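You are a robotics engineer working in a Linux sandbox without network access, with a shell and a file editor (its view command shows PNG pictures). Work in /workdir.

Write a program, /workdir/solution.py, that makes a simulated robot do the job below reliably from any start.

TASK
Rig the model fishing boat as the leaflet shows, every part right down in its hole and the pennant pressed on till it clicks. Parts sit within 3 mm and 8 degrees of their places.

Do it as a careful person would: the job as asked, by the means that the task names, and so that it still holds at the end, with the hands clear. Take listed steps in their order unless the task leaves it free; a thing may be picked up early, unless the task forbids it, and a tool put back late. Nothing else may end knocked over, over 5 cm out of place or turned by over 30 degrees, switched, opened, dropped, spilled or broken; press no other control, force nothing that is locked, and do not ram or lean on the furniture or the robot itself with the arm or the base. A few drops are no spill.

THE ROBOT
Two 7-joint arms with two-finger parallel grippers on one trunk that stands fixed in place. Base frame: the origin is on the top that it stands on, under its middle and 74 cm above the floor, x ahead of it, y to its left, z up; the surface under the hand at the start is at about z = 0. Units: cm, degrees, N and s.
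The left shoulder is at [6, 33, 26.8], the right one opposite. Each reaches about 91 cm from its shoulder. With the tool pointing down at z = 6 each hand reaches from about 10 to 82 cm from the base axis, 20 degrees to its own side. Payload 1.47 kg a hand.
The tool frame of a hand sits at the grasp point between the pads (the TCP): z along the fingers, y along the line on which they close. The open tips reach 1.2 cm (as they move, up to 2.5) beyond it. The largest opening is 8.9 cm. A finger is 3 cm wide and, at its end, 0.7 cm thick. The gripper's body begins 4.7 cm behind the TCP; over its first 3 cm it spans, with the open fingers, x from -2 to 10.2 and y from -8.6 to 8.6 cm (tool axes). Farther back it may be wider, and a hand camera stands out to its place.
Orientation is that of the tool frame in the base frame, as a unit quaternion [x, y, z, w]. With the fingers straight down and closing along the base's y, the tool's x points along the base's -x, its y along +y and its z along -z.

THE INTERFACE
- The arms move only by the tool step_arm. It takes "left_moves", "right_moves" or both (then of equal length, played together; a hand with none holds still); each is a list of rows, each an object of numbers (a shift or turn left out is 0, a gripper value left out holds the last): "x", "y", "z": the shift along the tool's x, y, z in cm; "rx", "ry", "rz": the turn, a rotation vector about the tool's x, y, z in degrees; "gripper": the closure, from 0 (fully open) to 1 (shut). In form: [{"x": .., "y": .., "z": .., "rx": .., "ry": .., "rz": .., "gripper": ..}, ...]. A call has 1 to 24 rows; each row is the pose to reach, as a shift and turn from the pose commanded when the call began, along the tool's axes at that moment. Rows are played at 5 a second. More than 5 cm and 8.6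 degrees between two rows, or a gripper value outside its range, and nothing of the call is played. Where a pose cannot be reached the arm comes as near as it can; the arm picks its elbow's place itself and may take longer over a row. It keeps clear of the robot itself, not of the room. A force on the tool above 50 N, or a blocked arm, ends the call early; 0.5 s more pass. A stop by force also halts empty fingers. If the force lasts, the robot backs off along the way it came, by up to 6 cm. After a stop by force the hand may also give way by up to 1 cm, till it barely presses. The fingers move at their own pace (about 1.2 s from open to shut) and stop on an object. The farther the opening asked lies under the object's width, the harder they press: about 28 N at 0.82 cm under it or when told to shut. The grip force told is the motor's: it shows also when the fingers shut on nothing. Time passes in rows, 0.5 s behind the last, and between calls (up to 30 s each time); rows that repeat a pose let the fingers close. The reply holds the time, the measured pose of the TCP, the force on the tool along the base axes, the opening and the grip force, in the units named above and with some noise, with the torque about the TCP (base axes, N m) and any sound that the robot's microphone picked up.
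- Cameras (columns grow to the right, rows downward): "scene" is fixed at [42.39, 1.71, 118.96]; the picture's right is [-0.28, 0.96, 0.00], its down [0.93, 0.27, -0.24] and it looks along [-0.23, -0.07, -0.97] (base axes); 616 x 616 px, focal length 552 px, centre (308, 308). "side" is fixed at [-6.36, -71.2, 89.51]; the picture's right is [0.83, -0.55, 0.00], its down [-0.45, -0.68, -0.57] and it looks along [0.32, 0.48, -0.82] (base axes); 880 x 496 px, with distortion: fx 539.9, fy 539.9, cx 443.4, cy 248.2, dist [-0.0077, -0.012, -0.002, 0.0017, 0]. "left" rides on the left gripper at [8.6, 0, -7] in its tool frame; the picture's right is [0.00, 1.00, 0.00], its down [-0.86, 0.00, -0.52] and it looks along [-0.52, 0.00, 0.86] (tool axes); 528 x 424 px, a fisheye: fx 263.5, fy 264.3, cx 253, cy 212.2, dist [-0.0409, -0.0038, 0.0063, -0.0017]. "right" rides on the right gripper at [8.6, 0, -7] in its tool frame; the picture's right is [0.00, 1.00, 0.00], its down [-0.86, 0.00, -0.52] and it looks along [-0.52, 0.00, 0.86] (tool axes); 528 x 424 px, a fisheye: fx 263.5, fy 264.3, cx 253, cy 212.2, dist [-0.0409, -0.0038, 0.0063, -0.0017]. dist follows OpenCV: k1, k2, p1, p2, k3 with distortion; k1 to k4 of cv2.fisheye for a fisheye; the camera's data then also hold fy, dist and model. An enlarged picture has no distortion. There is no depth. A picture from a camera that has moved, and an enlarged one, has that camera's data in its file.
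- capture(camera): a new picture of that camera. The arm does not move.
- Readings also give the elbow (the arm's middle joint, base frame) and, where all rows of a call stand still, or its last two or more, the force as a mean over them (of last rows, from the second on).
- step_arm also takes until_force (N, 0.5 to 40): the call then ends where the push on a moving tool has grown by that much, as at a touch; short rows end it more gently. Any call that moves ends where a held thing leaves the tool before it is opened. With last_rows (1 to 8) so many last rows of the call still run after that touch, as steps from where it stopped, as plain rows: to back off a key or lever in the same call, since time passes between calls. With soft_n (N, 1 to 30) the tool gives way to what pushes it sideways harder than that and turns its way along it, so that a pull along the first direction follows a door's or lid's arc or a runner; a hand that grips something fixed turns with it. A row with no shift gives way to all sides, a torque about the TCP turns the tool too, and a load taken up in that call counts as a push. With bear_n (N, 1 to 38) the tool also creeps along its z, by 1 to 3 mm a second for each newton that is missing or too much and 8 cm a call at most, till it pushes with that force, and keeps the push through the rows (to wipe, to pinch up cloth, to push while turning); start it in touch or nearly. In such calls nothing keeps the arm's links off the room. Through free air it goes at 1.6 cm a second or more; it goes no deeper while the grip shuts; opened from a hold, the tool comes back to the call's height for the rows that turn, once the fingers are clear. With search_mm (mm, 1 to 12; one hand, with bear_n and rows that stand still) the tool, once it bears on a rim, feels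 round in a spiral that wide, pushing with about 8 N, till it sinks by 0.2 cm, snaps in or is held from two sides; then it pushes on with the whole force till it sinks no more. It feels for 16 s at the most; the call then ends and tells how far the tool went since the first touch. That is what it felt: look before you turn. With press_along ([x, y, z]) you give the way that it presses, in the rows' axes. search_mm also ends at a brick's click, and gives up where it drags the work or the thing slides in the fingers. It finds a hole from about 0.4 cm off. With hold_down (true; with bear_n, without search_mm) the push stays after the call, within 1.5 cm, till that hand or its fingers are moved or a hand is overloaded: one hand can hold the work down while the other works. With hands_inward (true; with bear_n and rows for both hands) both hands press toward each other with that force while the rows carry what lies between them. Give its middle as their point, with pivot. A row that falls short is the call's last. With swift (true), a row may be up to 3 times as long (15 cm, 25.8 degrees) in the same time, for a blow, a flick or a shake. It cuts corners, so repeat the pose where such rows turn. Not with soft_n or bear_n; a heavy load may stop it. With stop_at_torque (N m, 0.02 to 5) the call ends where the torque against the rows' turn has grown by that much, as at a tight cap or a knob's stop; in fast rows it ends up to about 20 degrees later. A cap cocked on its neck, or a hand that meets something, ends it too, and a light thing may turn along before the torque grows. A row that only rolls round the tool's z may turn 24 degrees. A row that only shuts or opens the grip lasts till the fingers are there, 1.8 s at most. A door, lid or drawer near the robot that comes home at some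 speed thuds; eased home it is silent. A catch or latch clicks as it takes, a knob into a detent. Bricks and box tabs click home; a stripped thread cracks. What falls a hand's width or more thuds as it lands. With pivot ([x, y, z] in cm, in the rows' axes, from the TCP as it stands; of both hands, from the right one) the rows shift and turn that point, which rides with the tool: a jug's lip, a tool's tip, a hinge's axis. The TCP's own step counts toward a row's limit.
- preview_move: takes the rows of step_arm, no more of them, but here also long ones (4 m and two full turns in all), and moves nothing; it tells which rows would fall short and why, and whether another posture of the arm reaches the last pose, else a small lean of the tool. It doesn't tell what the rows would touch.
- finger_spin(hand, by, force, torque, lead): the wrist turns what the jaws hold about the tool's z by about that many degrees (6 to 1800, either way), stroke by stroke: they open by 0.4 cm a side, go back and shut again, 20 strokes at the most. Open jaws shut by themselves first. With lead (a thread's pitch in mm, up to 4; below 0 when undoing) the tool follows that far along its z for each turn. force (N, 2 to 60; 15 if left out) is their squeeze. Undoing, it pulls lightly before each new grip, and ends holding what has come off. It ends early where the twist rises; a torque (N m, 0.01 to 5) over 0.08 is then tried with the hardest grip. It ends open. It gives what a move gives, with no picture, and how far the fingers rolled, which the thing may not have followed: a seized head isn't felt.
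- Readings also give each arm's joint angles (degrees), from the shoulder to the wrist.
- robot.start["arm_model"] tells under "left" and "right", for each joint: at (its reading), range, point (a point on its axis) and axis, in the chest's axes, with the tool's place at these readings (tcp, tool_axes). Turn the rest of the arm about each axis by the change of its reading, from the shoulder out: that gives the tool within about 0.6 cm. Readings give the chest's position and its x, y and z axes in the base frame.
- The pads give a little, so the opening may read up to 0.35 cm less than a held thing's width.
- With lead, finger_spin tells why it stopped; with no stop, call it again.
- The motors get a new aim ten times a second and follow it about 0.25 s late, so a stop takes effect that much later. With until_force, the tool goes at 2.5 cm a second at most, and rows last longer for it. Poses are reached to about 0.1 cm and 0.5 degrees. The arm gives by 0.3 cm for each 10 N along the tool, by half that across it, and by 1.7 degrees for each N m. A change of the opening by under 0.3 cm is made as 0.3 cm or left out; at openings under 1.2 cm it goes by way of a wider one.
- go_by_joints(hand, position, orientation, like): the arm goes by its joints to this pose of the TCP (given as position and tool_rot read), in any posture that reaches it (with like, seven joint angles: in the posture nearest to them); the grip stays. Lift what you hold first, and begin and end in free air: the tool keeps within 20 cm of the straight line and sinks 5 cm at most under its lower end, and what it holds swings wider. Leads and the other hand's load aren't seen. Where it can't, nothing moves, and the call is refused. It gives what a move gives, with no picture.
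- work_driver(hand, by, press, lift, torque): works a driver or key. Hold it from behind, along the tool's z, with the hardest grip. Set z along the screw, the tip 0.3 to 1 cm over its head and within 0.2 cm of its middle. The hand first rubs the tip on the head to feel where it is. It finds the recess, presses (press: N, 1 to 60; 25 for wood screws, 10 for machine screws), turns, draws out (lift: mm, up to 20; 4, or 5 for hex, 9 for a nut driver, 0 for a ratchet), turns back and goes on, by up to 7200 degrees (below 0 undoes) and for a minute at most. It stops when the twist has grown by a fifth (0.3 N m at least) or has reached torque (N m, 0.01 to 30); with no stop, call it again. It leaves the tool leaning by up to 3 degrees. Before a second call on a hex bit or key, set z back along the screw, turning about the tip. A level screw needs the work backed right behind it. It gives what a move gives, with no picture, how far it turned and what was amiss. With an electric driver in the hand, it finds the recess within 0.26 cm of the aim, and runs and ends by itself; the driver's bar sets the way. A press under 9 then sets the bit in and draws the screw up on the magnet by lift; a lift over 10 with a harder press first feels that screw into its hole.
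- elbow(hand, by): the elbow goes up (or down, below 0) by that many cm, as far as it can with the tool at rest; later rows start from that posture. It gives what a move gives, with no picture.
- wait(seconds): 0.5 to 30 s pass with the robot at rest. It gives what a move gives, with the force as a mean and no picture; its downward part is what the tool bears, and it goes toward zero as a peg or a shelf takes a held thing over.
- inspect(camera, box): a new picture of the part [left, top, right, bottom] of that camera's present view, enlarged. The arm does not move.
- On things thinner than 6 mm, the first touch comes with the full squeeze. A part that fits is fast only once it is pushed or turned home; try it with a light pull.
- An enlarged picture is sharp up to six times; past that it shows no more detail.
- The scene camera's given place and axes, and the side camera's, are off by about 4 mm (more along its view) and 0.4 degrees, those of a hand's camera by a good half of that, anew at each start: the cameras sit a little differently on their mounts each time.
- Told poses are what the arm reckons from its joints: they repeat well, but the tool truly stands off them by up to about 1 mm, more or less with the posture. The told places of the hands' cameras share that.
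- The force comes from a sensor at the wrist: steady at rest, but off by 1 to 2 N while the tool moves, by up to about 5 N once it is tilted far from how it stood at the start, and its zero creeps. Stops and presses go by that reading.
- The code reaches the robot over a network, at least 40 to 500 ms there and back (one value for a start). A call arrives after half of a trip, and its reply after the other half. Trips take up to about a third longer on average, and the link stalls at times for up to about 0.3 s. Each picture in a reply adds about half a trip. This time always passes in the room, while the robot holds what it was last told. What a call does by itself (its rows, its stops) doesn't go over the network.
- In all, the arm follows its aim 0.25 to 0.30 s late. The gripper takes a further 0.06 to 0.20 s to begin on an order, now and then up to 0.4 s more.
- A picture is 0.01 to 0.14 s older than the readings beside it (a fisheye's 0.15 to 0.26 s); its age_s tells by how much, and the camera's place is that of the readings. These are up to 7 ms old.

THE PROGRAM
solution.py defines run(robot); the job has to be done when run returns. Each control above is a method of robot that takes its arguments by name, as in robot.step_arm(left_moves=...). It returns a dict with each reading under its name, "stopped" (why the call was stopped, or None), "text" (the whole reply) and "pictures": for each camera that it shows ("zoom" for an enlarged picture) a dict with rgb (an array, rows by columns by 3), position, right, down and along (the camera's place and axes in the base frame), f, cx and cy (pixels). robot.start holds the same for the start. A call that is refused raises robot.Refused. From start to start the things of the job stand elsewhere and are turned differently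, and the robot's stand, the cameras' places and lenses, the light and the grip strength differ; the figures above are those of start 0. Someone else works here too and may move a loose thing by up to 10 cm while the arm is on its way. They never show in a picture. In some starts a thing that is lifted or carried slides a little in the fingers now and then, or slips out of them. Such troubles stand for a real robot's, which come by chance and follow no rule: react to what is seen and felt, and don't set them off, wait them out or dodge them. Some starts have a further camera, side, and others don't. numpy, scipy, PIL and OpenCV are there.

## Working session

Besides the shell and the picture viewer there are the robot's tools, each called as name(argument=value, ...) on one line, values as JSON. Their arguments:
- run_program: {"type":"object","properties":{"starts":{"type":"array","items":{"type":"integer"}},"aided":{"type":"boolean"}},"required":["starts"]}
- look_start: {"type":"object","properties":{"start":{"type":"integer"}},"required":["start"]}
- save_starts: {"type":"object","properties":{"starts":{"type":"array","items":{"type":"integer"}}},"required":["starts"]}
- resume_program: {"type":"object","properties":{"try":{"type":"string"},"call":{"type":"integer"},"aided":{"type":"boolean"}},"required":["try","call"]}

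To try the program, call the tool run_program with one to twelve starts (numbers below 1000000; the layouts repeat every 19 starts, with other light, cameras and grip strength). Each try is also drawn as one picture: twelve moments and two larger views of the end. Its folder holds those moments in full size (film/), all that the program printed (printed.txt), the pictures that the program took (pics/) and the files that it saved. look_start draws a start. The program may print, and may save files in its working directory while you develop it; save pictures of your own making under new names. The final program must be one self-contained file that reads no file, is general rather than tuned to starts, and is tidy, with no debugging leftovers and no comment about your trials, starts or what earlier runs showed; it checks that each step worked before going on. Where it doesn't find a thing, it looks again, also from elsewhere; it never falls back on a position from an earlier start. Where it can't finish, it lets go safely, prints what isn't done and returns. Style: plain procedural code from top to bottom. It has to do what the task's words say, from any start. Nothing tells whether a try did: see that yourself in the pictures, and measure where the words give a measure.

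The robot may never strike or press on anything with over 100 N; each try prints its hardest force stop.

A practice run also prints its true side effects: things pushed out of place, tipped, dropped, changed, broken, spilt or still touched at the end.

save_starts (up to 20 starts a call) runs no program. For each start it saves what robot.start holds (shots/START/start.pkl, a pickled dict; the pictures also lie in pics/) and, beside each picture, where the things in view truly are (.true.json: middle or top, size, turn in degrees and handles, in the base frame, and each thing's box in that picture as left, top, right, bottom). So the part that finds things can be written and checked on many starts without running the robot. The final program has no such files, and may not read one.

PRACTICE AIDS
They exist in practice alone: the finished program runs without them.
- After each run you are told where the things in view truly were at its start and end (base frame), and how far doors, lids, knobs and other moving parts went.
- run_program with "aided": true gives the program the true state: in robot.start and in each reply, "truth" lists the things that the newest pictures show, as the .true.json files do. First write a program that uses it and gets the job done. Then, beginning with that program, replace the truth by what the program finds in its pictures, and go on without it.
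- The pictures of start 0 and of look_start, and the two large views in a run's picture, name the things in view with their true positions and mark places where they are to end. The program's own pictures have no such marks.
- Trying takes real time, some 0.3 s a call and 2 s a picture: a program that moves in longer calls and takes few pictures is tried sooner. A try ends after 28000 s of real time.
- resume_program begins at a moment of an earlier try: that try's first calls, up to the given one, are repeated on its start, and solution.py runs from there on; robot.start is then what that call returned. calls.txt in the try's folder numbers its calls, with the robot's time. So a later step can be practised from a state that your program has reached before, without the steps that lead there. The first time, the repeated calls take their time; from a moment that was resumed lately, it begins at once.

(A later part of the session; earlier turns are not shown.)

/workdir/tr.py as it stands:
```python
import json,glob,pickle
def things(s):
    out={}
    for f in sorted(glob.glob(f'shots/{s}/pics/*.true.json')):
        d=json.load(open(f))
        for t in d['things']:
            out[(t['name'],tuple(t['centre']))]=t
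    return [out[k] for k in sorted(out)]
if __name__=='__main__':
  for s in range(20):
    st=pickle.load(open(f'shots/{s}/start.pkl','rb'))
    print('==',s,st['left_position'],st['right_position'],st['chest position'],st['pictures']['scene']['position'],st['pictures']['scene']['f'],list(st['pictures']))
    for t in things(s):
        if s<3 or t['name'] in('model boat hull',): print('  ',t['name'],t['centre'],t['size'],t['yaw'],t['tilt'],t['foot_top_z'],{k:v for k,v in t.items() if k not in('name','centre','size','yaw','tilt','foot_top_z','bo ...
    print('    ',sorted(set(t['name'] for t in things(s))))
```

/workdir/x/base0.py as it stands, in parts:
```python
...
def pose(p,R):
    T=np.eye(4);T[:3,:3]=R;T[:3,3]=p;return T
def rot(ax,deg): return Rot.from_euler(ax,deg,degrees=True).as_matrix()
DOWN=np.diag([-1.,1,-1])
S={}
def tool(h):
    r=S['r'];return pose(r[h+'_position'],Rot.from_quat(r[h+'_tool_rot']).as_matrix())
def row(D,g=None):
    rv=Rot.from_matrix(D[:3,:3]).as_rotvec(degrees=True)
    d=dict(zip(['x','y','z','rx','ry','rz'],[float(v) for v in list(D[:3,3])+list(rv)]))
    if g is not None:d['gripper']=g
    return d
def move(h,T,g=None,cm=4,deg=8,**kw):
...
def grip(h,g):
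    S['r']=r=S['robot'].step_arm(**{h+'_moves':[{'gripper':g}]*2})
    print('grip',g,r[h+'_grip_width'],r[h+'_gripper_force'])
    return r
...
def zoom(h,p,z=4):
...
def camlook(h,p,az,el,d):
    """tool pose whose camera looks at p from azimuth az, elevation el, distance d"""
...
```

run_program(starts=[1])

```text
start 1: the program ran to its end; ended at 24 s after 27 calls; force stops 0; side effects: none; picture: runs/003_start1/film.png
truly, at the start (base frame, cm): model boat hull middle [29.8, 26.9, 4.0], turned 16.0 degrees; red mainsail middle [30.8, 52.1, 11.1], turned -126.0 degrees; white jib middle [26.7, 55.9, 8.8], turned -126.0 degrees; yellow mizzen sail middle [20.5, 56.6, 8.2], turned -126.0 degrees; fishing pole middle [21.4, 67.4, 9.8], turned -126.0 degrees; fishing pole middle [25.9, 64.1, 9.8], turned -126.0 degrees; deckhouse middle [43.7, 9.5, 1.7], turned 140.0 degrees; hatch cover middle [39.9, 12.3, 1.2], turned 12.0 degrees; windlass middle [45.5, -12.2, 1.6], turned 41.0 degrees; little cask middle [18.1, -15.6, 1.8], turned -63.0 degrees; rudder middle [15.2, 58.8, 5.1], turned -126.0 degrees; tiller middle [30.5, 2.3, 3.1], turned -88.0 degrees; blue pennant middle [30.7, -4.7, 3.4], turned -88.0 degrees; fittings rack middle [37.6, -1.0, 1.7], turned -88.0 degrees; sail rack middle [24.4, 57.8, 1.2], turned -126.0 degrees; leaflet middle [63.6, 22.2, 13.3], turned -91.0 degrees
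truly, at the end (base frame, cm): model boat hull middle [29.8, 26.9, 4.0], turned 16.0 degrees; red mainsail middle [30.8, 52.1, 11.1], turned -126.0 degrees; white jib middle [26.7, 55.9, 8.8], turned -126.0 degrees; yellow mizzen sail middle [20.5, 56.6, 8.2], turned -126.0 degrees; fishing pole middle [21.4, 67.4, 9.8], turned -126.0 degrees; fishing pole middle [25.9, 64.1, 9.8], turned -126.0 degrees; deckhouse middle [43.7, 9.5, 1.7], turned 140.0 degrees; hatch cover middle [39.9, 12.3, 1.2], turned 12.0 degrees; windlass middle [45.5, -12.2, 1.6], turned 41.0 degrees; little cask middle [18.1, -15.6, 1.8], turned -63.0 degrees; rudder middle [15.2, 58.8, 5.1], turned -126.0 degrees; tiller middle [30.5, 2.3, 3.1], turned -88.0 degrees; blue pennant middle [30.7, -4.7, 3.4], turned -88.0 degrees; fittings rack middle [37.6, -1.0, 1.7], turned -88.0 degrees; brown gift bottle middle [39.0, -29.5, 8.3], turned -76.0 degrees; brown gift bottle middle [30.5, -29.5, 8.3], turned -88.0 degrees
orque: [-0.02, 0.01, 0.02]
right_grip_width: 8.88
right_gripper_force: 0.0
right_joint angles: [38.8, -2.6, 6.1, 121.3, 0.3, 61.3, -135.3]
right_elbow: [8.71, -30.1, 56.31]
right joints allow a turn about the tool's z of: [310.0, -40.0]
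chest position: [0.01, -0.01, 26.81]
chest axes: [[1.0, 0.0, 0.0], [0.0, 1.0, 0.0], [0.0, 0.0, 1.0]] ['stopped', 'text', 'clock', 'left_position', 'left_tool_rot', 'left_wrist_force', 'left_ft_torque', 'left_grip_width', 'left_gripper_force', 'left_joint angles', 'left_elbow', 'right_position', 'right_tool_rot', 'right_wrist_force', 'right_ft_torque', 'right_grip_width', 'right_gripper_force', 'right_joint angles', 'right_elbow', "right joints allow a turn about the tool's z of", 'chest position', 'chest axes', 'pictures'] [] 1.041475772857666
move right [34. -1.  9.] err [-0.07 -0.01  0.01] [-0.11 -0.11  0.  ] [40.2, 4.5, 8.7, 136.9, -1.1, 38.7, -130.3] 3.1
2.45 times; it has an f, cx and cy of its own {'position': array([25.28, -1.12, 15.97]), 'right': array([ 4.e-04,  1.e+00, -6.e-04]), 'down': array([ 8.570e-01, -1.000e-04,  5.153e-01]), 'along': array([ 5.153e-01, -6.000e-04, -8.570e-01]), 'f': 645.8, 'cx': 71.4, 'cy': 396.1, 'age_s': 0.186, 'rgb': (528, 528, 3)} ['stopped', 'text', '2.45 times; it has an f, cx and cy of its own', 'pictures']
move right [38.  5. 14.] err [ 0.01  0.03 -0.04] [-0.11 -0.11  0.  ] [40.8, 11.3, 9.5, 118.5, -2.4, 50.5, -128.5] 5.2
move right [42.  10.5  7. ] err [ 0.06 -0.08  0.11] [ 0.11  0.11 -0.11] [44.3, 29.2, 6.9, 104.7, -4.6, 46.3, -126.5] 6.5
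move right [42.  10.5 12. ] err [-0.11  0.12 -0.03] [0.11 0.11 0.  ] [43.4, 24.3, 7.9, 103.5, -4.1, 52.3, -126.8] 8.3
move right [ 45. -12.  12.] err [ 0.12 -0.02 -0.  ] [ 0.23  0.11 -0.11] [25.8, 3.8, 2.4, 131.7, -0.1, 44.3, -151.7] 10.4
move right [ 45. -12.   6.] err [-0.06  0.03  0.02] [-0.23 -0.34 -0.11] [25.6, 11.4, 2.7, 133.9, -0.9, 35.1, -150.9] 11.5
move right [ 45. -12.  12.] err [ 0.01 -0.06  0.  ] [-0.23  0.34  0.46] [25.2, 3.8, 3.3, 131.8, -0.8, 44.2, -151.4] 12.9
grip 0.2 7.08 0.1
grip 0.4 5.28 0.0
grip 0.6 3.6 0.1
grip 0.8 1.8 0.1
grip 0.9 0.79 0.0
grip 1.0 0.0 22.6
{'stopped': None, 'text': 'right hand would fall short: row 2, 3 (row 2: the arm is stretched; short by 30.4 cm and 0.0 degrees; another posture of the arm reaches the last pose)', 'right hand would fall short': 'row 2, 3 (row 2: the arm is stretched; short by 30.4 cm and 0.0 degrees; another posture of the arm reaches the last pose)', 'pictures': {}}
22.08691382408142
```

```bash
cd /workdir; cat > mon.py <<'E'
import sys,glob
from PIL import Image,ImageDraw
def mon(files,cols,out='v/a.png',size=528,label=True):
    rows=(len(files)+cols-1)//cols
    W=Image.new('RGB',(size*cols,size*rows))
    for i,f in enumerate(files):
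        im=Image.open(f).convert('RGB') if isinstance(f,str) else Image.fromarray(f)
        s=size/max(im.size);im=im.resize((int(im.size[0]*s),int(im.size[1]*s)),Image.LANCZOS)
        if label and isinstance(f,str):ImageDraw.Draw(im).text((3,3),f.split('/')[-1][:-4],fill=(255,255,0))
        W.paste(im,(size*(i%cols),size*(i//cols)))
    W.save(out)
if __name__=='__main__':
    mon(sys.argv[3:],int(sys.argv[1]),size=int(sys.argv[2]))
E
ls runs/003_start1/pics/*.png | tr '\n' ' '; cat runs/003_start1/calls.txt | head -5; cd runs/003_start1/pics; f=$(ls $PWD/*.png | grep -v 000_ | sed -n '1,5p;8p;10,11p'); cd /workdir; python3 mon.py 4 480 $f
```

```text
runs/003_start1/pics/000_left.png runs/003_start1/pics/000_right.png runs/003_start1/pics/000_scene.png runs/003_start1/pics/000_side.png runs/003_start1/pics/003_right.png runs/003_start1/pics/004_zoom.png runs/003_start1/pics/005_zoom.png runs/003_start1/pics/009_zoom.png runs/003_start1/pics/010_zoom.png runs/003_start1/pics/015_zoom.png runs/003_start1/pics/018_right.png runs/003_start1/pics/021_right.png runs/003_start1/pics/023_right.png runs/003_start1/pics/025_right.png runs/003_start1/pics/028_right.png runs/003_start1/pics/030_right.png 1 1.5 s step_arm
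2 3.1 s step_arm
3 3.2 s capture
4 3.5 s inspect
5 3.8 s inspect
```

View /workdir/v/a.png

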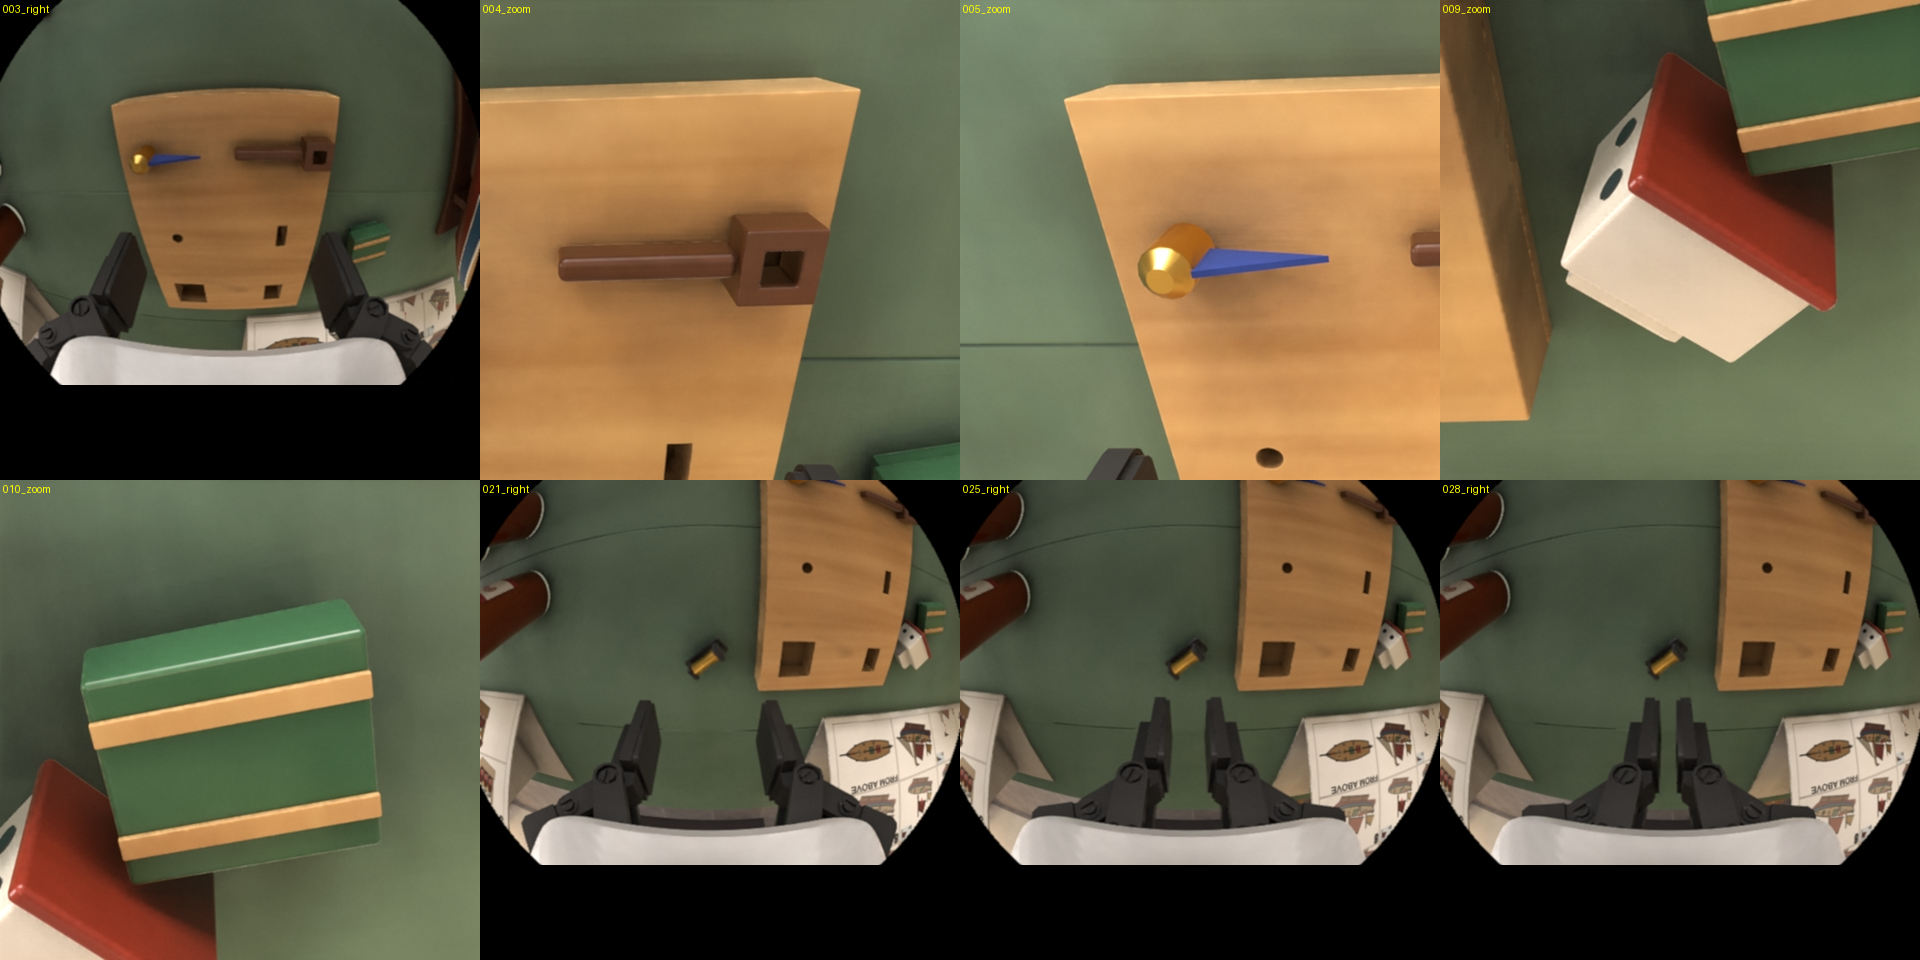

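```bash
cd /workdir; python3 -c "
from tr import *
for t in things(15): print(t['name'],t['centre'],t['yaw'])"
cat x/base0.py - > solution.py <<'E'
def Y(a): return rot('z',a)@DOWN
def run(robot):
    S['robot']=robot;S['r']=robot.start
    H=pose([22.9,19.7,8],rot('z',-97))
    hp=lambda x,y=0:(H@[x,y,0,1])[:3]
    move('left',pose([46,44,40],DOWN))
    for h,azs in (('right',[-160,-110,-60,-10]),('left',[170,120,70,20])):
        for i,az in enumerate(azs):
            T=camlook(h,hp([-4,4][i%2]),az,[62,75,62,80][i],27)
            U=T.copy();U[2,3]=36
            if i==0: move(h,U)
            move(h,T)
            robot.wait(seconds=0.5)
            robot.capture(camera=h)
            for x in(-10,0,10): zoom(h,hp(x),4)
        U=T.copy();U[2,3]=36;move(h,U)
        if h=='right': move(h,pose([38,-20,35],Y(90)))
    move('left',pose([35,25,40],Y(-80)))
    P=np.array([36,-4,32.])
    move('left',camlook('left',P,100,0,26))
    for name,c,yaw,z,g in [('dh',[44.3,-.2],177-90,2.8,.35),('hc',[31,-1.5],96,2.7,.35),('ck',[41.9,-4.6],60,3.2,.65),('wl',[39.8,14.8],0,3.2,.35)]:
        move('right',pose(c+[20],Y(yaw)),g)
        move('right',pose(c+[z+3],Y(yaw)),g);zoom('right',c+[2],5)
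        move('right',pose(c+[z],Y(yaw)),cm=1,until_force=10)
        grip('right',1)
        move('right',pose(c+[20],Y(yaw)))
        move('right',pose([36,-4,20],Y(yaw)))
        for a in (10,55,100,190):
            move('right',pose(P,Y(a)))
            zoom('left',P-[0,0,1],6)
        move('right',pose(P,rot('z',100)@rot('y',-50)@DOWN));zoom('left',P-[0,0,1],6);zoom('right',P,4)
        move('right',pose([36,-4,20],Y(yaw)))
        move('right',pose(c+[20],Y(yaw)))
        move('right',pose(c+[z+1],Y(yaw)))
        move('right',pose(c+[z],Y(yaw)),cm=.5,until_force=4)
        grip('right',g)
        move('right',pose(c+[20],Y(yaw)))
    print('-'*10+'\n'*2000)
E
```

```text
blue pennant [13.1, -16.5, 3.4] -101.0
brown gift bottle [39.0, -29.5, 8.3] -76.0
deckhouse [44.3, -0.2, 1.9] 177.0
fishing pole [28.8, 61.5, 9.8] -71.0
fishing pole [34.0, 63.3, 9.8] -71.0
hatch cover [31.0, -1.5, 1.2] -174.0
leaflet [59.9, 20.7, 13.3] -89.0
little cask [41.9, -4.6, 1.8] 179.0
model boat hull [22.9, 19.7, 4.0] -97.0
red mainsail [46.7, 60.4, 11.1] -71.0
rudder [32.2, 51.5, 5.1] -71.0
sail rack [38.3, 58.4, 1.2] -71.0
tiller [14.5, -9.7, 3.1] -101.0
white jib [41.2, 59.2, 8.8] -71.0
windlass [39.8, 14.8, 1.6] 180.0
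yellow mizzen sail [37.0, 54.5, 8.2] -71.0
```

run_program(starts=[15])

```text
start 15: the program ran to its end; ended at 189 s after 156 calls; force stops 1, the hardest at 50 N; side effects: gift bottle2 tipped; gift bottle3 tipped; gift bottle5 tipped; gift bottle6 tipped; gift bottle5 was pushed out of place; gift bottle2 was pushed out of place; picture: runs/004_start15/film.png
truly, at the start (base frame, cm): model boat hull middle [22.9, 19.7, 4.0], turned -97.0 degrees; red mainsail middle [46.7, 60.4, 11.1], turned -71.0 degrees; white jib middle [41.2, 59.2, 8.8], turned -71.0 degrees; yellow mizzen sail middle [37.0, 54.5, 8.2], turned -71.0 degrees; fishing pole middle [28.8, 61.5, 9.8], turned -71.0 degrees; fishing pole middle [34.0, 63.3, 9.8], turned -71.0 degrees; deckhouse middle [44.3, -0.2, 1.9], turned 177.0 degrees; hatch cover middle [31.0, -1.5, 1.2], turned -174.0 degrees; windlass middle [39.8, 14.8, 1.6], turned 180.0 degrees; little cask middle [41.9, -4.6, 1.8], turned 179.0 degrees; rudder middle [32.2, 51.5, 5.1], turned -71.0 degrees; tiller middle [14.5, -9.7, 3.1], turned -101.0 degrees; blue pennant middle [13.1, -16.5, 3.4], turned -101.0 degrees; leaflet middle [59.9, 20.7, 13.3], turned -89.0 degrees; sail rack middle [38.3, 58.4, 1.2], turned -71.0 degrees; brown gift bottle middle [39.0, -29.5, 8.3], turned -76.0 degrees
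truly, at the end (base frame, cm): model boat hull middle [22.9, 19.7, 4.0], turned -97.0 degrees; red mainsail middle [46.7, 60.4, 11.1], turned -71.0 degrees; white jib middle [41.2, 59.2, 8.8], turned -71.0 degrees; yellow mizzen sail middle [37.0, 54.5, 8.2], turned -71.0 degrees; fishing pole middle [28.8, 61.5, 9.8], turned -71.0 degrees; fishing pole middle [34.0, 63.3, 9.8], turned -71.0 degrees; deckhouse middle [44.3, -0.2, 1.9], turned 177.0 degrees; hatch cover middle [31.0, -1.5, 1.2], turned -174.0 degrees; windlass middle [39.8, 14.8, 1.6], turned 180.0 degrees; little cask middle [41.7, -4.7, 1.8], turned -175.0 degrees; rudder middle [32.2, 51.5, 5.1], turned -71.0 degrees; tiller middle [14.5, -9.7, 3.1], turned -101.0 degrees; blue pennant middle [13.1, -16.5, 3.4], turned -101.0 degrees; leaflet middle [59.9, 20.7, 13.3], turned -89.0 degrees; fittings rack middle [20.7, -14.4, 1.7], turned -101.0 degrees; brown gift bottle middle [22.0, -29.5, 8.3], turned -100.0 degrees
1.35  6.75  0.4 ] [ 2.98  0.23 -0.  ] [-5.7, 93.7, 118.8, 103.6, -87.4, 115.9, -82.6] 179.8
move right [39.8 14.8  4.2] err [-1.29  5.91 16.19] [ 3.09  0.23 -0.  ] [-5.8, 93.8, 118.8, 103.7, -87.5, 115.8, -82.6] 180.9
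move right [39.8 14.8  3.2] err [-1.28  5.85 17.19] [ 3.09  0.23 -0.  ] [-5.8, 93.8, 118.8, 103.7, -87.4, 115.8, -82.6] 186.0
grip 0.35 5.76 0.0
move right [39.8 14.8 20. ] err [-1.31  6.79  0.41] [ 2.86  0.23 -0.23] [-5.8, 93.6, 118.7, 103.5, -87.3, 115.8, -82.4] 189.1
----------
```

```bash
cd /workdir; grep -v '^$' runs/004_start15/printed.txt | cut -c1-170 | sed 's/  */ /g' | head -42
```

```text
move left [46. 44. 40.] err [-0.05 0.04 0.03] [-0.11 0. 0. ] [-24.3, -10.8, 7.7, 100.1, 1.5, 90.8, 163.2] 1.4
move right [19.2 22.1 36. ] err [ 0. -0.01 0.04] [-0.18 0.19 0.05] [56.1, 24.3, 28.4, 65.5, -8.7, 94.4, -118.1] 4.0
move right [19.2 22.1 24.4] err [-0.22 -0.03 3.16] [-0.14 -0.04 -0.06] [53.0, 21.7, 28.7, 83.3, -7.7, 79.2, -118.4] 5.4
move right [22.2 15.1 25. ] err [-0.01 -0.01 0.08] [0.3 0.22 0.22] [45.8, 23.2, 32.3, 84.8, -9.8, 91.3, -171.4] 10.9
move right [25.6 19.8 24.4] err [-0.98 -1.35 -0.04] [ 2.31 -3.44 -13.96] [26.1, 83.0, 118.4, 81.2, -84.9, 125.7, -175.0] 16.8
move right [21.6 15.9 25. ] err [ 1.62 3.64 -0.16] [ 16.32 13.53 -61.58] [28.8, 87.7, 124.4, 81.4, -91.1, 130.9, -175.3] 21.8
move right [21.6 15.9 36. ] err [ 2.93 3.85 -11.17] [ 16.32 13.41 -61.67] [28.9, 87.8, 124.4, 81.4, -91.2, 131.1, -175.3] 25.9
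move right [ 38. -20. 35.] err [-0.07 -0. 0. ] [0.16 0.32 0.16] [-18.3, 98.5, 157.0, 109.8, -66.1, 154.8, -168.9] 28.9
move left [19. 24.4 36. ] err [-0.04 -0.08 -0.1 ] [ 0.29 -0. 0.25] [-28.9, -70.8, 21.2, 135.4, 20.1, 115.3, 156.6] 31.7
move left [19. 24.4 24.4] err [ 0.1 0.08 -0.05] [-0.05 -0.08 -0.21] [-10.8, -76.3, 23.9, 157.9, 22.8, 99.7, 167.8] 33.6
move left [22.1 16.3 25. ] err [0.01 0.06 0.08] [ 0.41 0.25 -0.16] [-5.8, -50.2, 41.2, 141.6, 20.1, 93.6, 138.8] 38.9
move left [24.9 27.9 24.4] err [-0.09 0.08 -0.1 ] [-0. 0.33 0.12] [7.3, -61.6, 7.6, 158.3, 4.0, 82.7, 80.6] 44.2
move left [21.7 15.5 25. ] err [ 0.08 -0.02 0.01] [-0.13 0.04 -0.1 ] [32.1, -62.6, 27.5, 158.0, 4.9, 73.3, 66.2] 49.6
move left [21.7 15.5 36. ] err [-0.15 0. 0.03] [-0.17 0.04 0.12] [28.5, -58.1, 22.0, 138.8, -0.1, 87.3, 62.3] 54.1
move left [35. 25. 40.] err [ 0.02 0. -0.05] [-0.16 -0.01 0.14] [-6.0, -33.4, 13.8, 117.7, 7.6, 94.9, 106.4] 57.1
move left [33.3 11.3 35.7] err [ 0.07 -0. -0.04] [-0.06 -0.22 -0.38] [9.0, -49.0, -0.1, 153.4, 61.5, 66.6, 86.6] 59.6
STOP stopped in row 4 (right hand): the arm was blocked; the commanded pose is now the measured one
move right [44.3 -0.2 20. ] err [-12.98 -3.92 9.76] [ 0.15 -0.33 2.03] [-16.0, 102.2, 147.2, 112.0, -78.0, 147.5, -173.0] 61.2
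STOP stopped in row 2 (right hand): the arm was blocked (forearm on something outside); the commanded pose is now the measured one
move right [44.3 -0.2 5.8] err [-12.62 -3.44 24.1 ] [-0.81 0.02 2.03] [-16.1, 102.1, 146.9, 112.5, -78.8, 146.9, -173.5] 62.3
STOP stopped in row 2 (right hand): the arm was blocked (forearm on something outside); the commanded pose is now the measured one
move right [44.3 -0.2 2.8] err [-12.28 -2.89 27.08] [-1.86 0.13 2.03] [-16.3, 102.0, 146.4, 113.4, -79.6, 146.2, -173.8] 64.2
grip 1 0.0 21.1
STOP stopped in row 2 (right hand): the arm was blocked (forearm on something outside); the commanded pose is now the measured one
move right [44.3 -0.2 20. ] err [-11.16 -2.8 9.75] [-2.66 0.47 1.54] [-16.0, 101.6, 145.0, 113.2, -81.5, 144.8, -174.4] 67.6
STOP stopped in row 2 (right hand): the arm was blocked (forearm on something outside); the commanded pose is now the measured one
move right [36. -4. 20.] err [-6.78 5.27 9.21] [-3.47 0.5 1.46] [-16.1, 101.5, 144.6, 114.1, -81.7, 144.1, -173.9] 68.7
move right [36. -4. 32.] err [ 0.05 -0.03 0. ] [-0.1 -0.12 -0.13] [-11.2, 89.2, 137.1, 106.0, -72.3, 134.6, -87.4] 71.5
move right [36. -4. 32.] err [-0.02 0.04 -0.03] [ 0.41 0.21 -0.08] [-7.3, 93.2, 141.1, 106.0, -75.4, 139.3, -130.9] 74.0
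move right [36. -4. 32.] err [ 0.04 -0.03 0.03] [-0.22 -0.26 0.23] [-3.8, 95.1, 143.8, 105.6, -77.8, 143.2, -175.0] 76.5
move right [36. -4. 32.] err [-0.02 -0.04 -0.04] [-2.500e-01 -2.000e-02 -8.766e+01] [4.5, 100.6, 151.8, 105.4, -84.0, 152.1, -175.3] 78.0
STOP stopped in row 3 (right hand): the arm was blocked (upper arm on something outside); the commanded pose is now the measured one
move right [36. -4. 32.] err [-0.02 0.04 0.15] [ 0.59 -42.52 1.66] [8.6, 106.9, 160.4, 109.4, -88.4, 153.8, -175.2] 79.8
STOP stopped in row 2 (right hand): the arm was blocked (upper arm on something outside); the commanded pose is now the measured one
move right [36. -4. 20.] err [ 1.45 0.06 11.68] [ 0.02 6.83 13.39] [7.5, 106.9, 158.8, 110.3, -88.1, 153.0, -173.9] 81.9
move right [44.3 -0.2 20. ] err [-1.11 -7.72 10.34] [ 0.39 5.76 11.92] [3.1, 106.9, 153.5, 110.3, -88.4, 149.0, -175.4] 82.9
move right [44.3 -0.2 3.8] err [ 0.42 -7.55 25.87] [ 0.48 5.83 11.51] [2.6, 107.8, 153.1, 111.0, -88.8, 148.7, -175.4] 83.9
STOP stopped in row 1 (right hand): the arm was blocked (upper arm on something outside); the commanded pose is now the measured one
move right [44.3 -0.2 2.8] err [ 0.62 -7.27 28.5 ] [-1.000e-02 5.850e+00 1.144e+01] [5.4, 106.2, 156.0, 108.9, -89.6, 151.2, -175.1] 86.0
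grip 0.35 5.82 0.1
move right [44.3 -0.2 20. ] err [-1.18 -7.15 10.66] [ 0.31 5.51 11.03] [2.6, 105.6, 152.8, 108.9, -88.5, 148.4, -175.5] 89.0
STOP stopped in row 3 (right hand): the arm was blocked; the commanded pose is now the measured one
```

```bash
cd /workdir; cat > x/kin0.py <<'E'
ARM={}
def skew(a): return np.array([[0,-a[2],a[1]],[a[2],0,-a[0]],[-a[1],a[0],0]])
def init_arms(st):
    for h in('left','right'):
        m=st['arm_model'][h];c=np.array(st['chest position'])
        ax=np.array(m['axis']);ax/=np.linalg.norm(ax,axis=1)[:,None]
        K=np.array([skew(a) for a in ax])
        ARM[h]=dict(at=np.array(m['at']),lo=np.array(m['range'])[:,0],hi=np.array(m['range'])[:,1],p=np.array(m['point'])+c,ax=ax,K=K,K2=K@K,
            T=pose(np.array(m['tcp'])+c,Rot.from_matrix(np.array(m['tool_axes']).T).as_matrix()))
def fk(h,q):
    a=ARM[h];d=np.radians(q-a['at'])
    Rs=np.eye(3)+np.sin(d)[:,None,None]*a['K']+(1-np.cos(d))[:,None,None]*a['K2']
    R=np.eye(3);t=np.zeros(3);P=np.empty((7,3));A=np.empty((7,3))
    for i in range(7):
        P[i]=R@a['p'][i]+t;A[i]=R@a['ax'][i]
        R=R@Rs[i];t=P[i]-R@a['p'][i]
    return pose(t,R)@a['T'],P,A
def ik(h,T,q,it=30,W=np.ones(7)):
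    q=np.array(q,float)
    for k in range(it):
        F,P,A=fk(h,q)
        e=np.r_[(T[:3,3]-F[:3,3])/30,Rot.from_matrix(T[:3,:3]@F[:3,:3].T).as_rotvec()]
        n=np.linalg.norm(e)
        if n<1e-3:return q
        J=np.r_[np.cross(A,F[:3,3]-P).T/30,A.T]
        q+=np.degrees(W*(J.T@np.linalg.solve((J*W)@J.T+1e-4*np.eye(6),e*min(1,.3/n))))
    return None
def lerp(A,B,s):
    return pose(A[:3,3]+(B[:3,3]-A[:3,3])*s,A[:3,:3]@Rot.from_rotvec(Rot.from_matrix(A[:3,:3].T@B[:3,:3]).as_rotvec()*s).as_matrix())
E
cat x/base0.py x/kin0.py - > t.py <<'E'
import re
np.set_printoptions(precision=1,suppress=True,linewidth=200)
st=pickle.load(open('shots/15/start.pkl','rb'));init_arms(st)
for h in('left','right'):
    F,P,A=fk(h,np.zeros(7));print(np.round(F[:3],3).tolist(),np.round(P,2).tolist(),np.round(A,2).tolist())
q={h:np.array(st[h+'_joint angles']) for h in('left','right')}
for l in open('runs/004_start15/printed.txt').readlines()[:15]:
    if not l.startswith('move'):continue
    h=l.split()[1];q1=np.array(eval(re.findall(r'\[[^\[]*\]',l)[-1]))
    A=fk(h,q[h])[0];B=fk(h,q1)[0];x=q[h]
    for s in np.linspace(0,1,20): x=ik(h,lerp(A,B,s),x)
    print(h,B[:3,3],q1-q[h],x-q1);q[h]=q1
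E
python3 t.py
```

```text
[[-1.0, 0.0, -0.0, -4.115], [-0.0, -1.0, -0.0, 33.001], [-0.0, -0.0, 1.0, 115.019]] [[6.0, 33.0, 26.79], [6.0, 33.0, 26.79], [6.0, 33.0, 56.09], [11.25, 33.0, 56.09], [3.49, 33.01, 90.34], [3.49, 33.01, 90.34], [-4.11, 33.0, 100.04]] [[0.0, 0.0, -1.0], [-0.0, 1.0, 0.0], [0.0, 0.0, -1.0], [0.0, 1.0, -0.0], [0.0, 0.0, -1.0], [-0.0, 1.0, 0.0], [0.0, 0.0, -1.0]]
[[-1.0, -0.0, -0.0, -4.106], [0.0, -1.0, 0.0, -32.996], [-0.0, 0.0, 1.0, 115.023]] [[6.0, -33.0, 26.79], [6.0, -33.0, 26.79], [6.0, -33.0, 56.09], [11.25, -33.0, 56.1], [3.5, -33.0, 90.34], [3.5, -33.0, 90.34], [-4.1, -32.99, 100.04]] [[0.0, 0.0, 1.0], [0.0, 1.0, 0.0], [0.0, 0.0, 1.0], [0.0, 1.0, -0.0], [-0.0, 0.0, 1.0], [0.0, 1.0, -0.0], [-0.0, 0.0, 1.0]]
left [45.9 44.  40. ] [ -0.2   0.8  -0.5 -15.1  -0.3  14.4  -0.3] [-0.1 -0.   0.1  0.   0.  -0.  -0. ]
right [19.2 22.2 36. ] [ 26.3  15.5  17.7 -24.7  -7.   13.2  21.2] [ 0.9 -0.2 -1.4  0.   0.6 -0.1 -0.3]
right [19.1 22.2 27.6] [ -3.1  -2.6   0.3  17.8   1.  -15.2  -0.3] [ 0.3 -0.1 -0.4  0.   0.2 -0.  -0.1]
right [22.1 15.1 25. ] [ -7.2   1.5   3.6   1.5  -2.1  12.1 -53. ] [-1.4  0.4  1.9 -0.  -0.7  0.1  0.5]
right [24.6 18.5 24.4] [-19.7  59.8  86.1  -3.6 -75.1  34.4  -3.6] [ 15.9 -59.3 -81.4   5.8  68.5 -44.9 -29.9]
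right [24.6 18.4 24.5] [ 2.7  4.7  6.   0.2 -6.2  5.2 -0.3] [-2.9 -4.7 -5.9  0.   6.2 -5.2 -0.2]
right [24.6 18.4 24.4] [ 0.1  0.1  0.   0.  -0.1  0.2  0. ] [-0.1 -0.1 -0.1 -0.   0.1 -0.1  0. ]
right [ 38. -20.  35.] [-47.2  10.7  32.6  28.4  25.1  23.7   6.4] [-0.1 -0.  -0.   0.   0.  -0.1 -0. ]
left [19.  24.5 35.9] [ -4.6 -60.   13.5  35.3  18.6  24.5  -6.6] [17.5  5.3 -4.5  1.1 -5.  -4.9 13.9]
left [19.1 24.3 24.3] [ 18.1  -5.5   2.7  22.5   2.7 -15.6  11.2] [-13.8  -6.4   5.2  -1.2   5.7   6.3 -11.5]
left [22.  16.3 25. ] [  5.   26.1  17.3 -16.3  -2.7  -6.1 -29. ] [ 4.4  2.7 -2.6  0.3 -2.3 -1.3  3.2]
left [24.9 28.  24.3] [ 13.1 -11.4 -33.6  16.7 -16.1 -10.9 -58.2] [ 0.4  0.  -0.2  0.  -0.2 -0.   0.3]
left [21.6 15.4 25. ] [ 24.8  -1.   19.9  -0.3   0.9  -9.4 -14.4] [-0.1 -0.1  0.1  0.   0.1  0.  -0.1]
left [21.8 15.5 36.1] [ -3.6   4.5  -5.5 -19.2  -5.   14.   -3.9] [-0.4 -0.2  0.2  0.   0.3  0.  -0.3]
left [35. 25. 40.] [-34.5  24.7  -8.2 -21.1   7.7   7.6  44.1] [ 1.2  0.2 -0.8  0.  -0.5 -0.1  0.5]
```

```bash
cd /workdir; cat > x/mv0.py <<'E'
def path(A,B,wind,cm,deg):
    D=Rot.from_matrix(B[:3,:3]@A[:3,:3].T).as_quat()
    psi=(np.degrees(2*np.arctan2(D[2],D[3]))+180)%360-180
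    sw=Rot.from_matrix(rot('z',-psi)@B[:3,:3]@A[:3,:3].T).as_rotvec()
    psi+=360*wind
    n=max(1,int(np.ceil(max(np.linalg.norm(B[:3,3]-A[:3,3])/cm,np.hypot(psi,np.degrees(np.linalg.norm(sw)))/deg))))
    return [pose(A[:3,3]+(B[:3,3]-A[:3,3])*s,rot('z',psi*s)@Rot.from_rotvec(sw*s).as_matrix()@A[:3,:3]) for s in np.arange(1,n+1)/n]
def move(h,T,g=None,cm=4,deg=7.5,**kw):
    best=None
    for w in(0,1,-1):
        q=np.array(S['r'][h+'_joint angles']);ps=path(tool(h),T,w,cm,deg);m=99
        for p in ps:
            q=ik(h,p,q)
            if q is None: m=-999;break
            m=min(m,(q-ARM[h]['lo']).min(),(ARM[h]['hi']-q).min())
        if best is None or m>best[0]+1:best=m,ps,q
    if best[0]<5:
        print('REFUSE',h,np.round(T[:3,3],1),best[0],best[2]);return
    ps=best[1]
    if S['robot'] is None:
        S['r'][h+'_joint angles']=best[2];S['r'][h+'_position']=T[:3,3];S['r'][h+'_tool_rot']=Rot.from_matrix(T[:3,:3]).as_quat()
        if best[0]<15:print('tight',h,np.round(T[:3,3],1),np.round(best[2]))
        return
    for i in range(0,len(ps),24):
        Ai=np.linalg.inv(tool(h))
        S['r']=r=S['robot'].step_arm(**{h+'_moves':[row(Ai@p,g) for p in ps[i:i+24]]},**kw)
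        if r['stopped']: print('STOP',r['stopped']);break
    D=np.linalg.inv(tool(h))@T
    print('move',h,np.round(T[:3,3],1),'err',np.round(D[:3,3],2),np.round(Rot.from_matrix(D[:3,:3]).as_rotvec(degrees=True),2),r[h+'_joint angles'],r[h+'_wrist_force'],r['clock'])
    return r
_zoom,_grip=zoom,grip
LOG=[]
def zoom(h,p,z=4,tag=''):
    if S['robot'] is None:return
    r=_zoom(h,p,z);LOG.append(dict(tag=tag,h=h,pic=r['pictures']['zoom'],left=tool('left'),right=tool('right'),w={k:S['r'][k+'_grip_width'] for k in('left','right')}))
def grip(h,g):
    if S['robot'] is not None:return _grip(h,g)
def Y(a): return rot('z',a)@DOWN
def finish():
    if S['robot'] is not None: pickle.dump(LOG,open('log.pkl','wb'));print('-'*10+'\n'*2000)
def run(robot):
    S['robot']=robot;S['r']=robot.start;init_arms(robot.start);job();finish()
def dry(s):
    S['robot']=None;S['r']=pickle.load(open(f'shots/{s}/start.pkl','rb'));init_arms(S['r']);job()
E
cat x/base0.py x/kin0.py x/mv0.py - > solution.py <<'E'
def job():
    H=pose([22.9,19.7,8],rot('z',-97))
    hp=lambda x,y=0:(H@[x,y,0,1])[:3]
    move('left',pose([46,54,40],Y(-40)))
    for h,azs in (('right',[-160,150,100,40])),('left',[160,120,70,20]):pass
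E
cat x/base0.py x/kin0.py x/mv0.py - > solution.py <<'E'
def job():
    H=pose([22.9,19.7,8],rot('z',-97))
    hp=lambda x,y=0:(H@[x,y,0,1])[:3]
    move('left',pose([40,60,40],Y(-40)))
    for h,azs in (('right',[-160,150,100,40]),('left',[110,60,0,-60])):
        for i,az in enumerate(azs):
            T=camlook(h,hp([-4,4][i%2]),az,[62,75,62,80][i],27)
            U=T.copy();U[2,3]=36
            if i==0: move(h,U)
            move(h,T);move(h,T)
            for x in(-10,0,10): zoom(h,hp(x),4,'hull')
        U=T.copy();U[2,3]=36;move(h,U)
        if h=='right': move(h,pose([38,-20,35],Y(-90)))
    P=np.array([36,-4,32.])
    move('left',camlook('left',P,100,0,26))
    for name,c,yaw,z,g in [('dh',[44.3,-.2],-93,2.8,.35),('hc',[31,-1.5],-84,2.7,.35),('ck',[41.9,-4.6],-120,3.2,.65),('wl',[39.8,14.8],-90,3.2,.6),('til',[14.5,-9.7],-101,5.0,.7),('pen',[13.1-.28,-16.5-1.42],-101,5.3,.7)]:
        if name=='wl': move('left',pose([35,45,40],Y(-80)))
        move('right',pose(c+[20],Y(yaw)),g)
        move('right',pose(c+[z+3],Y(yaw)),g);zoom('right',c+[2],5,name+'_top')
        move('right',pose(c+[z],Y(yaw)),cm=1,until_force=10)
        grip('right',1)
        move('right',pose(c+[20],Y(yaw)))
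        move('right',pose([36,-4,20],Y(yaw)))
        move('right',pose(P,Y(-80)))
        if name=='wl': move('left',camlook('left',P,100,0,26))
        for a in (-80,-125,-170,-260):
            move('right',pose(P,Y(a)));move('right',pose(P,Y(a)))
            zoom('left',P-[0,0,1],7,name)
        move('right',pose(P,rot('z',-80)@rot('y',50)@DOWN));zoom('left',P-[0,0,1],7,name);zoom('right',P,4,name+'_own')
        move('right',pose([36,-4,20],Y(yaw)))
        if name=='wl': move('left',pose([35,45,40],Y(-80)))
        move('right',pose(c+[20],Y(yaw)))
        move('right',pose(c+[z+1.5],Y(yaw)))
        move('right',pose(c+[z],Y(yaw)),cm=.5,until_force=4)
        grip('right',g)
        move('right',pose(c+[20],Y(yaw)))
        if name=='wl':
            move('right',pose([36,-4,20],Y(yaw)));move('left',camlook('left',P,100,0,26))
E
python3 -c "import solution;solution.dry(15)"
```

```text
tight left [22.  16.4 25. ] [ 47. -76.  -5. 168.   0.  68. -16.]
tight left [22.  16.4 25. ] [ 47. -76.  -5. 168.   0.  68. -16.]
REFUSE right [44.3 -0.2  4.3] 3.256023781705238 [ 171.74397622  -35.27326863 -128.48498536  118.31806644  -39.50202185
   45.29337474  -19.37520674]
REFUSE right [44.3 -0.2  2.8] 1.9139241034662007 [ 173.0860759   -37.01756323 -130.31971453  118.23292498  -41.47595747
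   43.88413549  -18.15133043]
tight right [31.  -1.5 20. ] [ 169.   22. -122.  133.   21.   61.  -61.]
tight right [36. -4. 20.] [ 163.   16. -122.  130.   15.   59.  -64.]
tight right [36. -4. 32.] [ 165.   20. -130.  114.   16.   80.  -70.]
tight right [36. -4. 32.] [ 165.   20. -130.  114.   16.   80.  -70.]
tight right [36. -4. 32.] [ 165.   20. -130.  114.   16.   80.  -70.]
tight right [36. -4. 32.] [ 155.   25. -124.  114.   21.   82.  -29.]
REFUSE right [36. -4. 32.] -24.86957479677045 [ 199.8695748    23.30837983 -178.73683248  137.00361193   55.34004494
   67.05301583 -102.37494887]
tight right [31.  -1.5 20. ] [ 166.   24. -119.  133.   24.   62.  -64.]
tight right [31.  -1.5  4.2] [116.  18. -62. 142.  30.  33. -66.]
REFUSE right [31.  -1.5 20. ] -3.6114812172640995 [ 178.61148122   17.3696059  -130.19006008  133.09252651   15.39196019
   59.25183314  -56.90831052]
tight right [36. -4. 32.] [ 165.   20. -130.  114.   16.   80.  -70.]
tight right [36. -4. 32.] [ 165.   20. -130.  114.   16.   80.  -70.]
tight right [36. -4. 32.] [ 165.   20. -130.  114.   16.   80.  -70.]
tight right [36. -4. 32.] [ 156.   25. -124.  114.   21.   82.  -29.]
REFUSE right [36. -4. 32.] -25.06618250590867 [ 200.06618251   23.30866333 -178.90043872  137.01128887   55.2849066
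   66.99343863 -102.33780816]
REFUSE right [39.8 14.8 20. ] -13.24381635195084 [ 188.24381635  -40.22906458 -115.82062673   88.56361972  -37.04232984
   74.81781883  -12.93364293]
REFUSE right [39.8 14.8  6.2] -16.507671607413442 [ 191.50767161  -49.45076775 -124.92818708   96.44486575  -46.20849533
   59.66077745   -7.74930302]
REFUSE right [39.8 14.8  3.2] -19.185099913242908 [ 194.18509991  -50.67429337 -129.49256214   96.89883358  -46.3320483
   55.66393813   -7.65704262]
REFUSE right [39.8 14.8 20. ] -13.24381635195084 [ 188.24381635  -40.22906458 -115.82062673   88.56361972  -37.04232984
   74.81781883  -12.93364293]
REFUSE right [39.8 14.8 20. ] -10.08710238085348 [ 185.08710238  -45.97616002 -108.08941786   87.85442925  -44.20008362
   78.64333777   -9.23857881]
REFUSE right [39.8 14.8  4.7] -12.730384006700007 [ 187.73038401  -56.73595779 -118.14903135   95.78182994  -55.53448231
   63.41273339   -3.44256893]
REFUSE right [39.8 14.8  3.2] -12.455300204100155 [ 187.4553002   -59.44388723 -117.64339967   95.64995143  -58.54831868
   63.42531164   -2.20070461]
REFUSE right [39.8 14.8 20. ] -10.08710238085348 [ 185.08710238  -45.97616002 -108.08941786   87.85442925  -44.20008362
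   78.64333777   -9.23857881]
tight right [14.5 -9.7  8. ] [115. -44. -55. 169. -46.  51.  24.]
tight right [14.5 -9.7  5. ] [118. -35. -61. 170. -50.  41.  25.]
tight right [14.5 -9.7 20. ] [115. -58. -37. 157. -32.  77.  22.]
tight right [14.5 -9.7  6.5] [122. -46. -64. 168. -55.  52.  30.]
tight right [14.5 -9.7  5. ] [124. -42. -68. 169. -58.  48.  31.]
tight right [14.5 -9.7 20. ] [120. -61. -41. 156. -35.  80.  26.]
REFUSE right [ 12.8 -17.9   8.3] -1.3892404617465104 [ 97.71974034 -79.85755952 -51.37712195 182.38924046 -51.75150472
  78.39278523  20.62584666]
REFUSE right [ 12.8 -17.9   5.3] -3.6945596091109962 [ 95.34596417 -71.77622878 -59.52540282 184.69455961 -60.9589117
  69.45628481  20.6638467 ]
REFUSE right [ 12.8 -17.9   6.8] -2.733710231432582 [ 96.27358079 -76.47914077 -55.36445911 183.73371023 -56.18403877
  74.39589088  20.46142266]
REFUSE right [ 12.8 -17.9   5.3] -3.7414732628024012 [ 95.19079749 -71.71415807 -59.35166924 184.74147326 -60.7926733
  69.35156497  20.53931143]
```

```bash
cd /workdir; cat >> x/mv0.py <<'E'
W6=np.array([1,1,0,1,1,1,1.])
def jgo(h,T):
    s=1 if h=='right' else -1
    az=np.degrees(np.arctan2(T[1,3]+33*s,T[0,3]-6))
    q0=np.array(S['r'][h+'_joint angles'])
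    q=np.array([s*az,0,0,110,0,70,0.])
    for p in path(fk(h,q)[0],T,0,5,10): q=ik(h,p,q,W=W6)
    m=min((q-ARM[h]['lo']).min(),(ARM[h]['hi']-q).min())
    if m<12:print('jtight',h,np.round(T[:3,3],1),np.round(q))
    if S['robot'] is None:
        S['r'][h+'_joint angles']=q;S['r'][h+'_position']=T[:3,3];S['r'][h+'_tool_rot']=Rot.from_matrix(T[:3,:3]).as_quat();return
    t=time.time()
    S['r']=r=S['robot'].go_by_joints(hand=h,position=T[:3,3].tolist(),orientation=Rot.from_matrix(T[:3,:3]).as_quat().tolist(),like=q.tolist())
    D=np.linalg.inv(tool(h))@T
    print('jgo',h,np.round(T[:3,3],1),'err',np.round(D[:3,3],2),np.round(Rot.from_matrix(D[:3,:3]).as_rotvec(degrees=True),2),np.round(q-q0),np.round(q-r[h+'_joint angles'],1),r['clock'],r['stopped'],round(time.time()-t,1),r['text'][:60].split('\n')[0])
E
cat x/base0.py x/kin0.py x/mv0.py - > solution.py <<'E'
def job():
    H=pose([22.9,19.7,8],rot('z',-97))
    hp=lambda x,y=0:(H@[x,y,0,1])[:3]
    jgo('left',pose([40,60,40],Y(-40)))
    for h,azs in (('right',[-160,150,100,40]),('left',[110,60,0,-60])):
        for i,az in enumerate(azs):
            T=camlook(h,hp([-4,4][i%2]),az,[62,75,62,80][i],27)
            U=T.copy();U[2,3]=36
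            if i==0: jgo(h,U)
            jgo(h,T);move(h,T)
            for x in(-10,0,10): zoom(h,hp(x),4,'hull')
        U=T.copy();U[2,3]=36;jgo(h,U)
        if h=='right': jgo(h,pose([38,-20,35],Y(-90)))
    P=np.array([36,-4,32.])
    jgo('left',camlook('left',P,100,0,26))
    for name,c,yaw,z,g in [('dh',[44.3,-.2],-93,2.8,.35),('hc',[31,-1.5],-84,2.7,.35),('ck',[41.9,-4.6],-120,3.2,.65),('wl',[39.8,14.8],-90,3.2,.45),('til',[14.5,-9.7],-101,5.0,.7)]:
        if name=='wl': jgo('left',pose([35,45,40],Y(-80)))
        jgo('right',pose(c+[20],Y(yaw)))
        move('right',pose(c+[z+3],Y(yaw)),g);zoom('right',c+[2],5,name+'_top')
        move('right',pose(c+[z],Y(yaw)),cm=1,until_force=10)
        grip('right',1)
        move('right',pose(c+[15],Y(yaw)))
        jgo('right',pose([36,-4,20],Y(yaw)))
        jgo('right',pose(P,Y(-80)))
        if name=='wl': jgo('left',camlook('left',P,100,0,26))
        for a in (-80,-125,-170,-260):
            jgo('right',pose(P,Y(a)));move('right',pose(P,Y(a)))
            zoom('left',P-[0,0,1.5],7,name)
        jgo('right',pose(P,Y(-80)))
        jgo('right',pose(P,rot('z',-80)@rot('y',50)@DOWN));zoom('left',P-[0,0,1],7,name);zoom('right',P,4,name+'_own')
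        jgo('right',pose([36,-4,20],Y(yaw)))
        if name=='wl': jgo('left',pose([35,45,40],Y(-80)))
        jgo('right',pose(c+[15],Y(yaw)))
        move('right',pose(c+[z+1.5],Y(yaw)))
        move('right',pose(c+[z],Y(yaw)),cm=.5,until_force=4)
        grip('right',g)
        move('right',pose(c+[20],Y(yaw)))
        if name=='wl':
            jgo('right',pose([36,-4,20],Y(yaw)));jgo('left',camlook('left',P,100,0,26))
E
python3 -c "import solution;solution.dry(15)"
```

```text
tight left [22.  16.4 25. ] [ 39. -76.   0. 168.   8.  68. -23.]
tight right [14.5 -9.7  8. ] [ 70. -30.  -0. 172.   0.  38.  -9.]
tight right [14.5 -9.7  5. ] [ 70. -22.  -0. 173.   0.  29.  -9.]
tight right [14.5 -9.7 15. ] [ 70. -42.  -0. 165.   0.  56.  -9.]
tight right [14.5 -9.7  6.5] [ 70. -26.  -0. 173.   0.  34.  -9.]
tight right [14.5 -9.7  5. ] [ 70. -22.  -0. 173.   0.  29.  -9.]
tight right [14.5 -9.7 20. ] [ 70. -46.   0. 159.   0.  67.  -9.]
```

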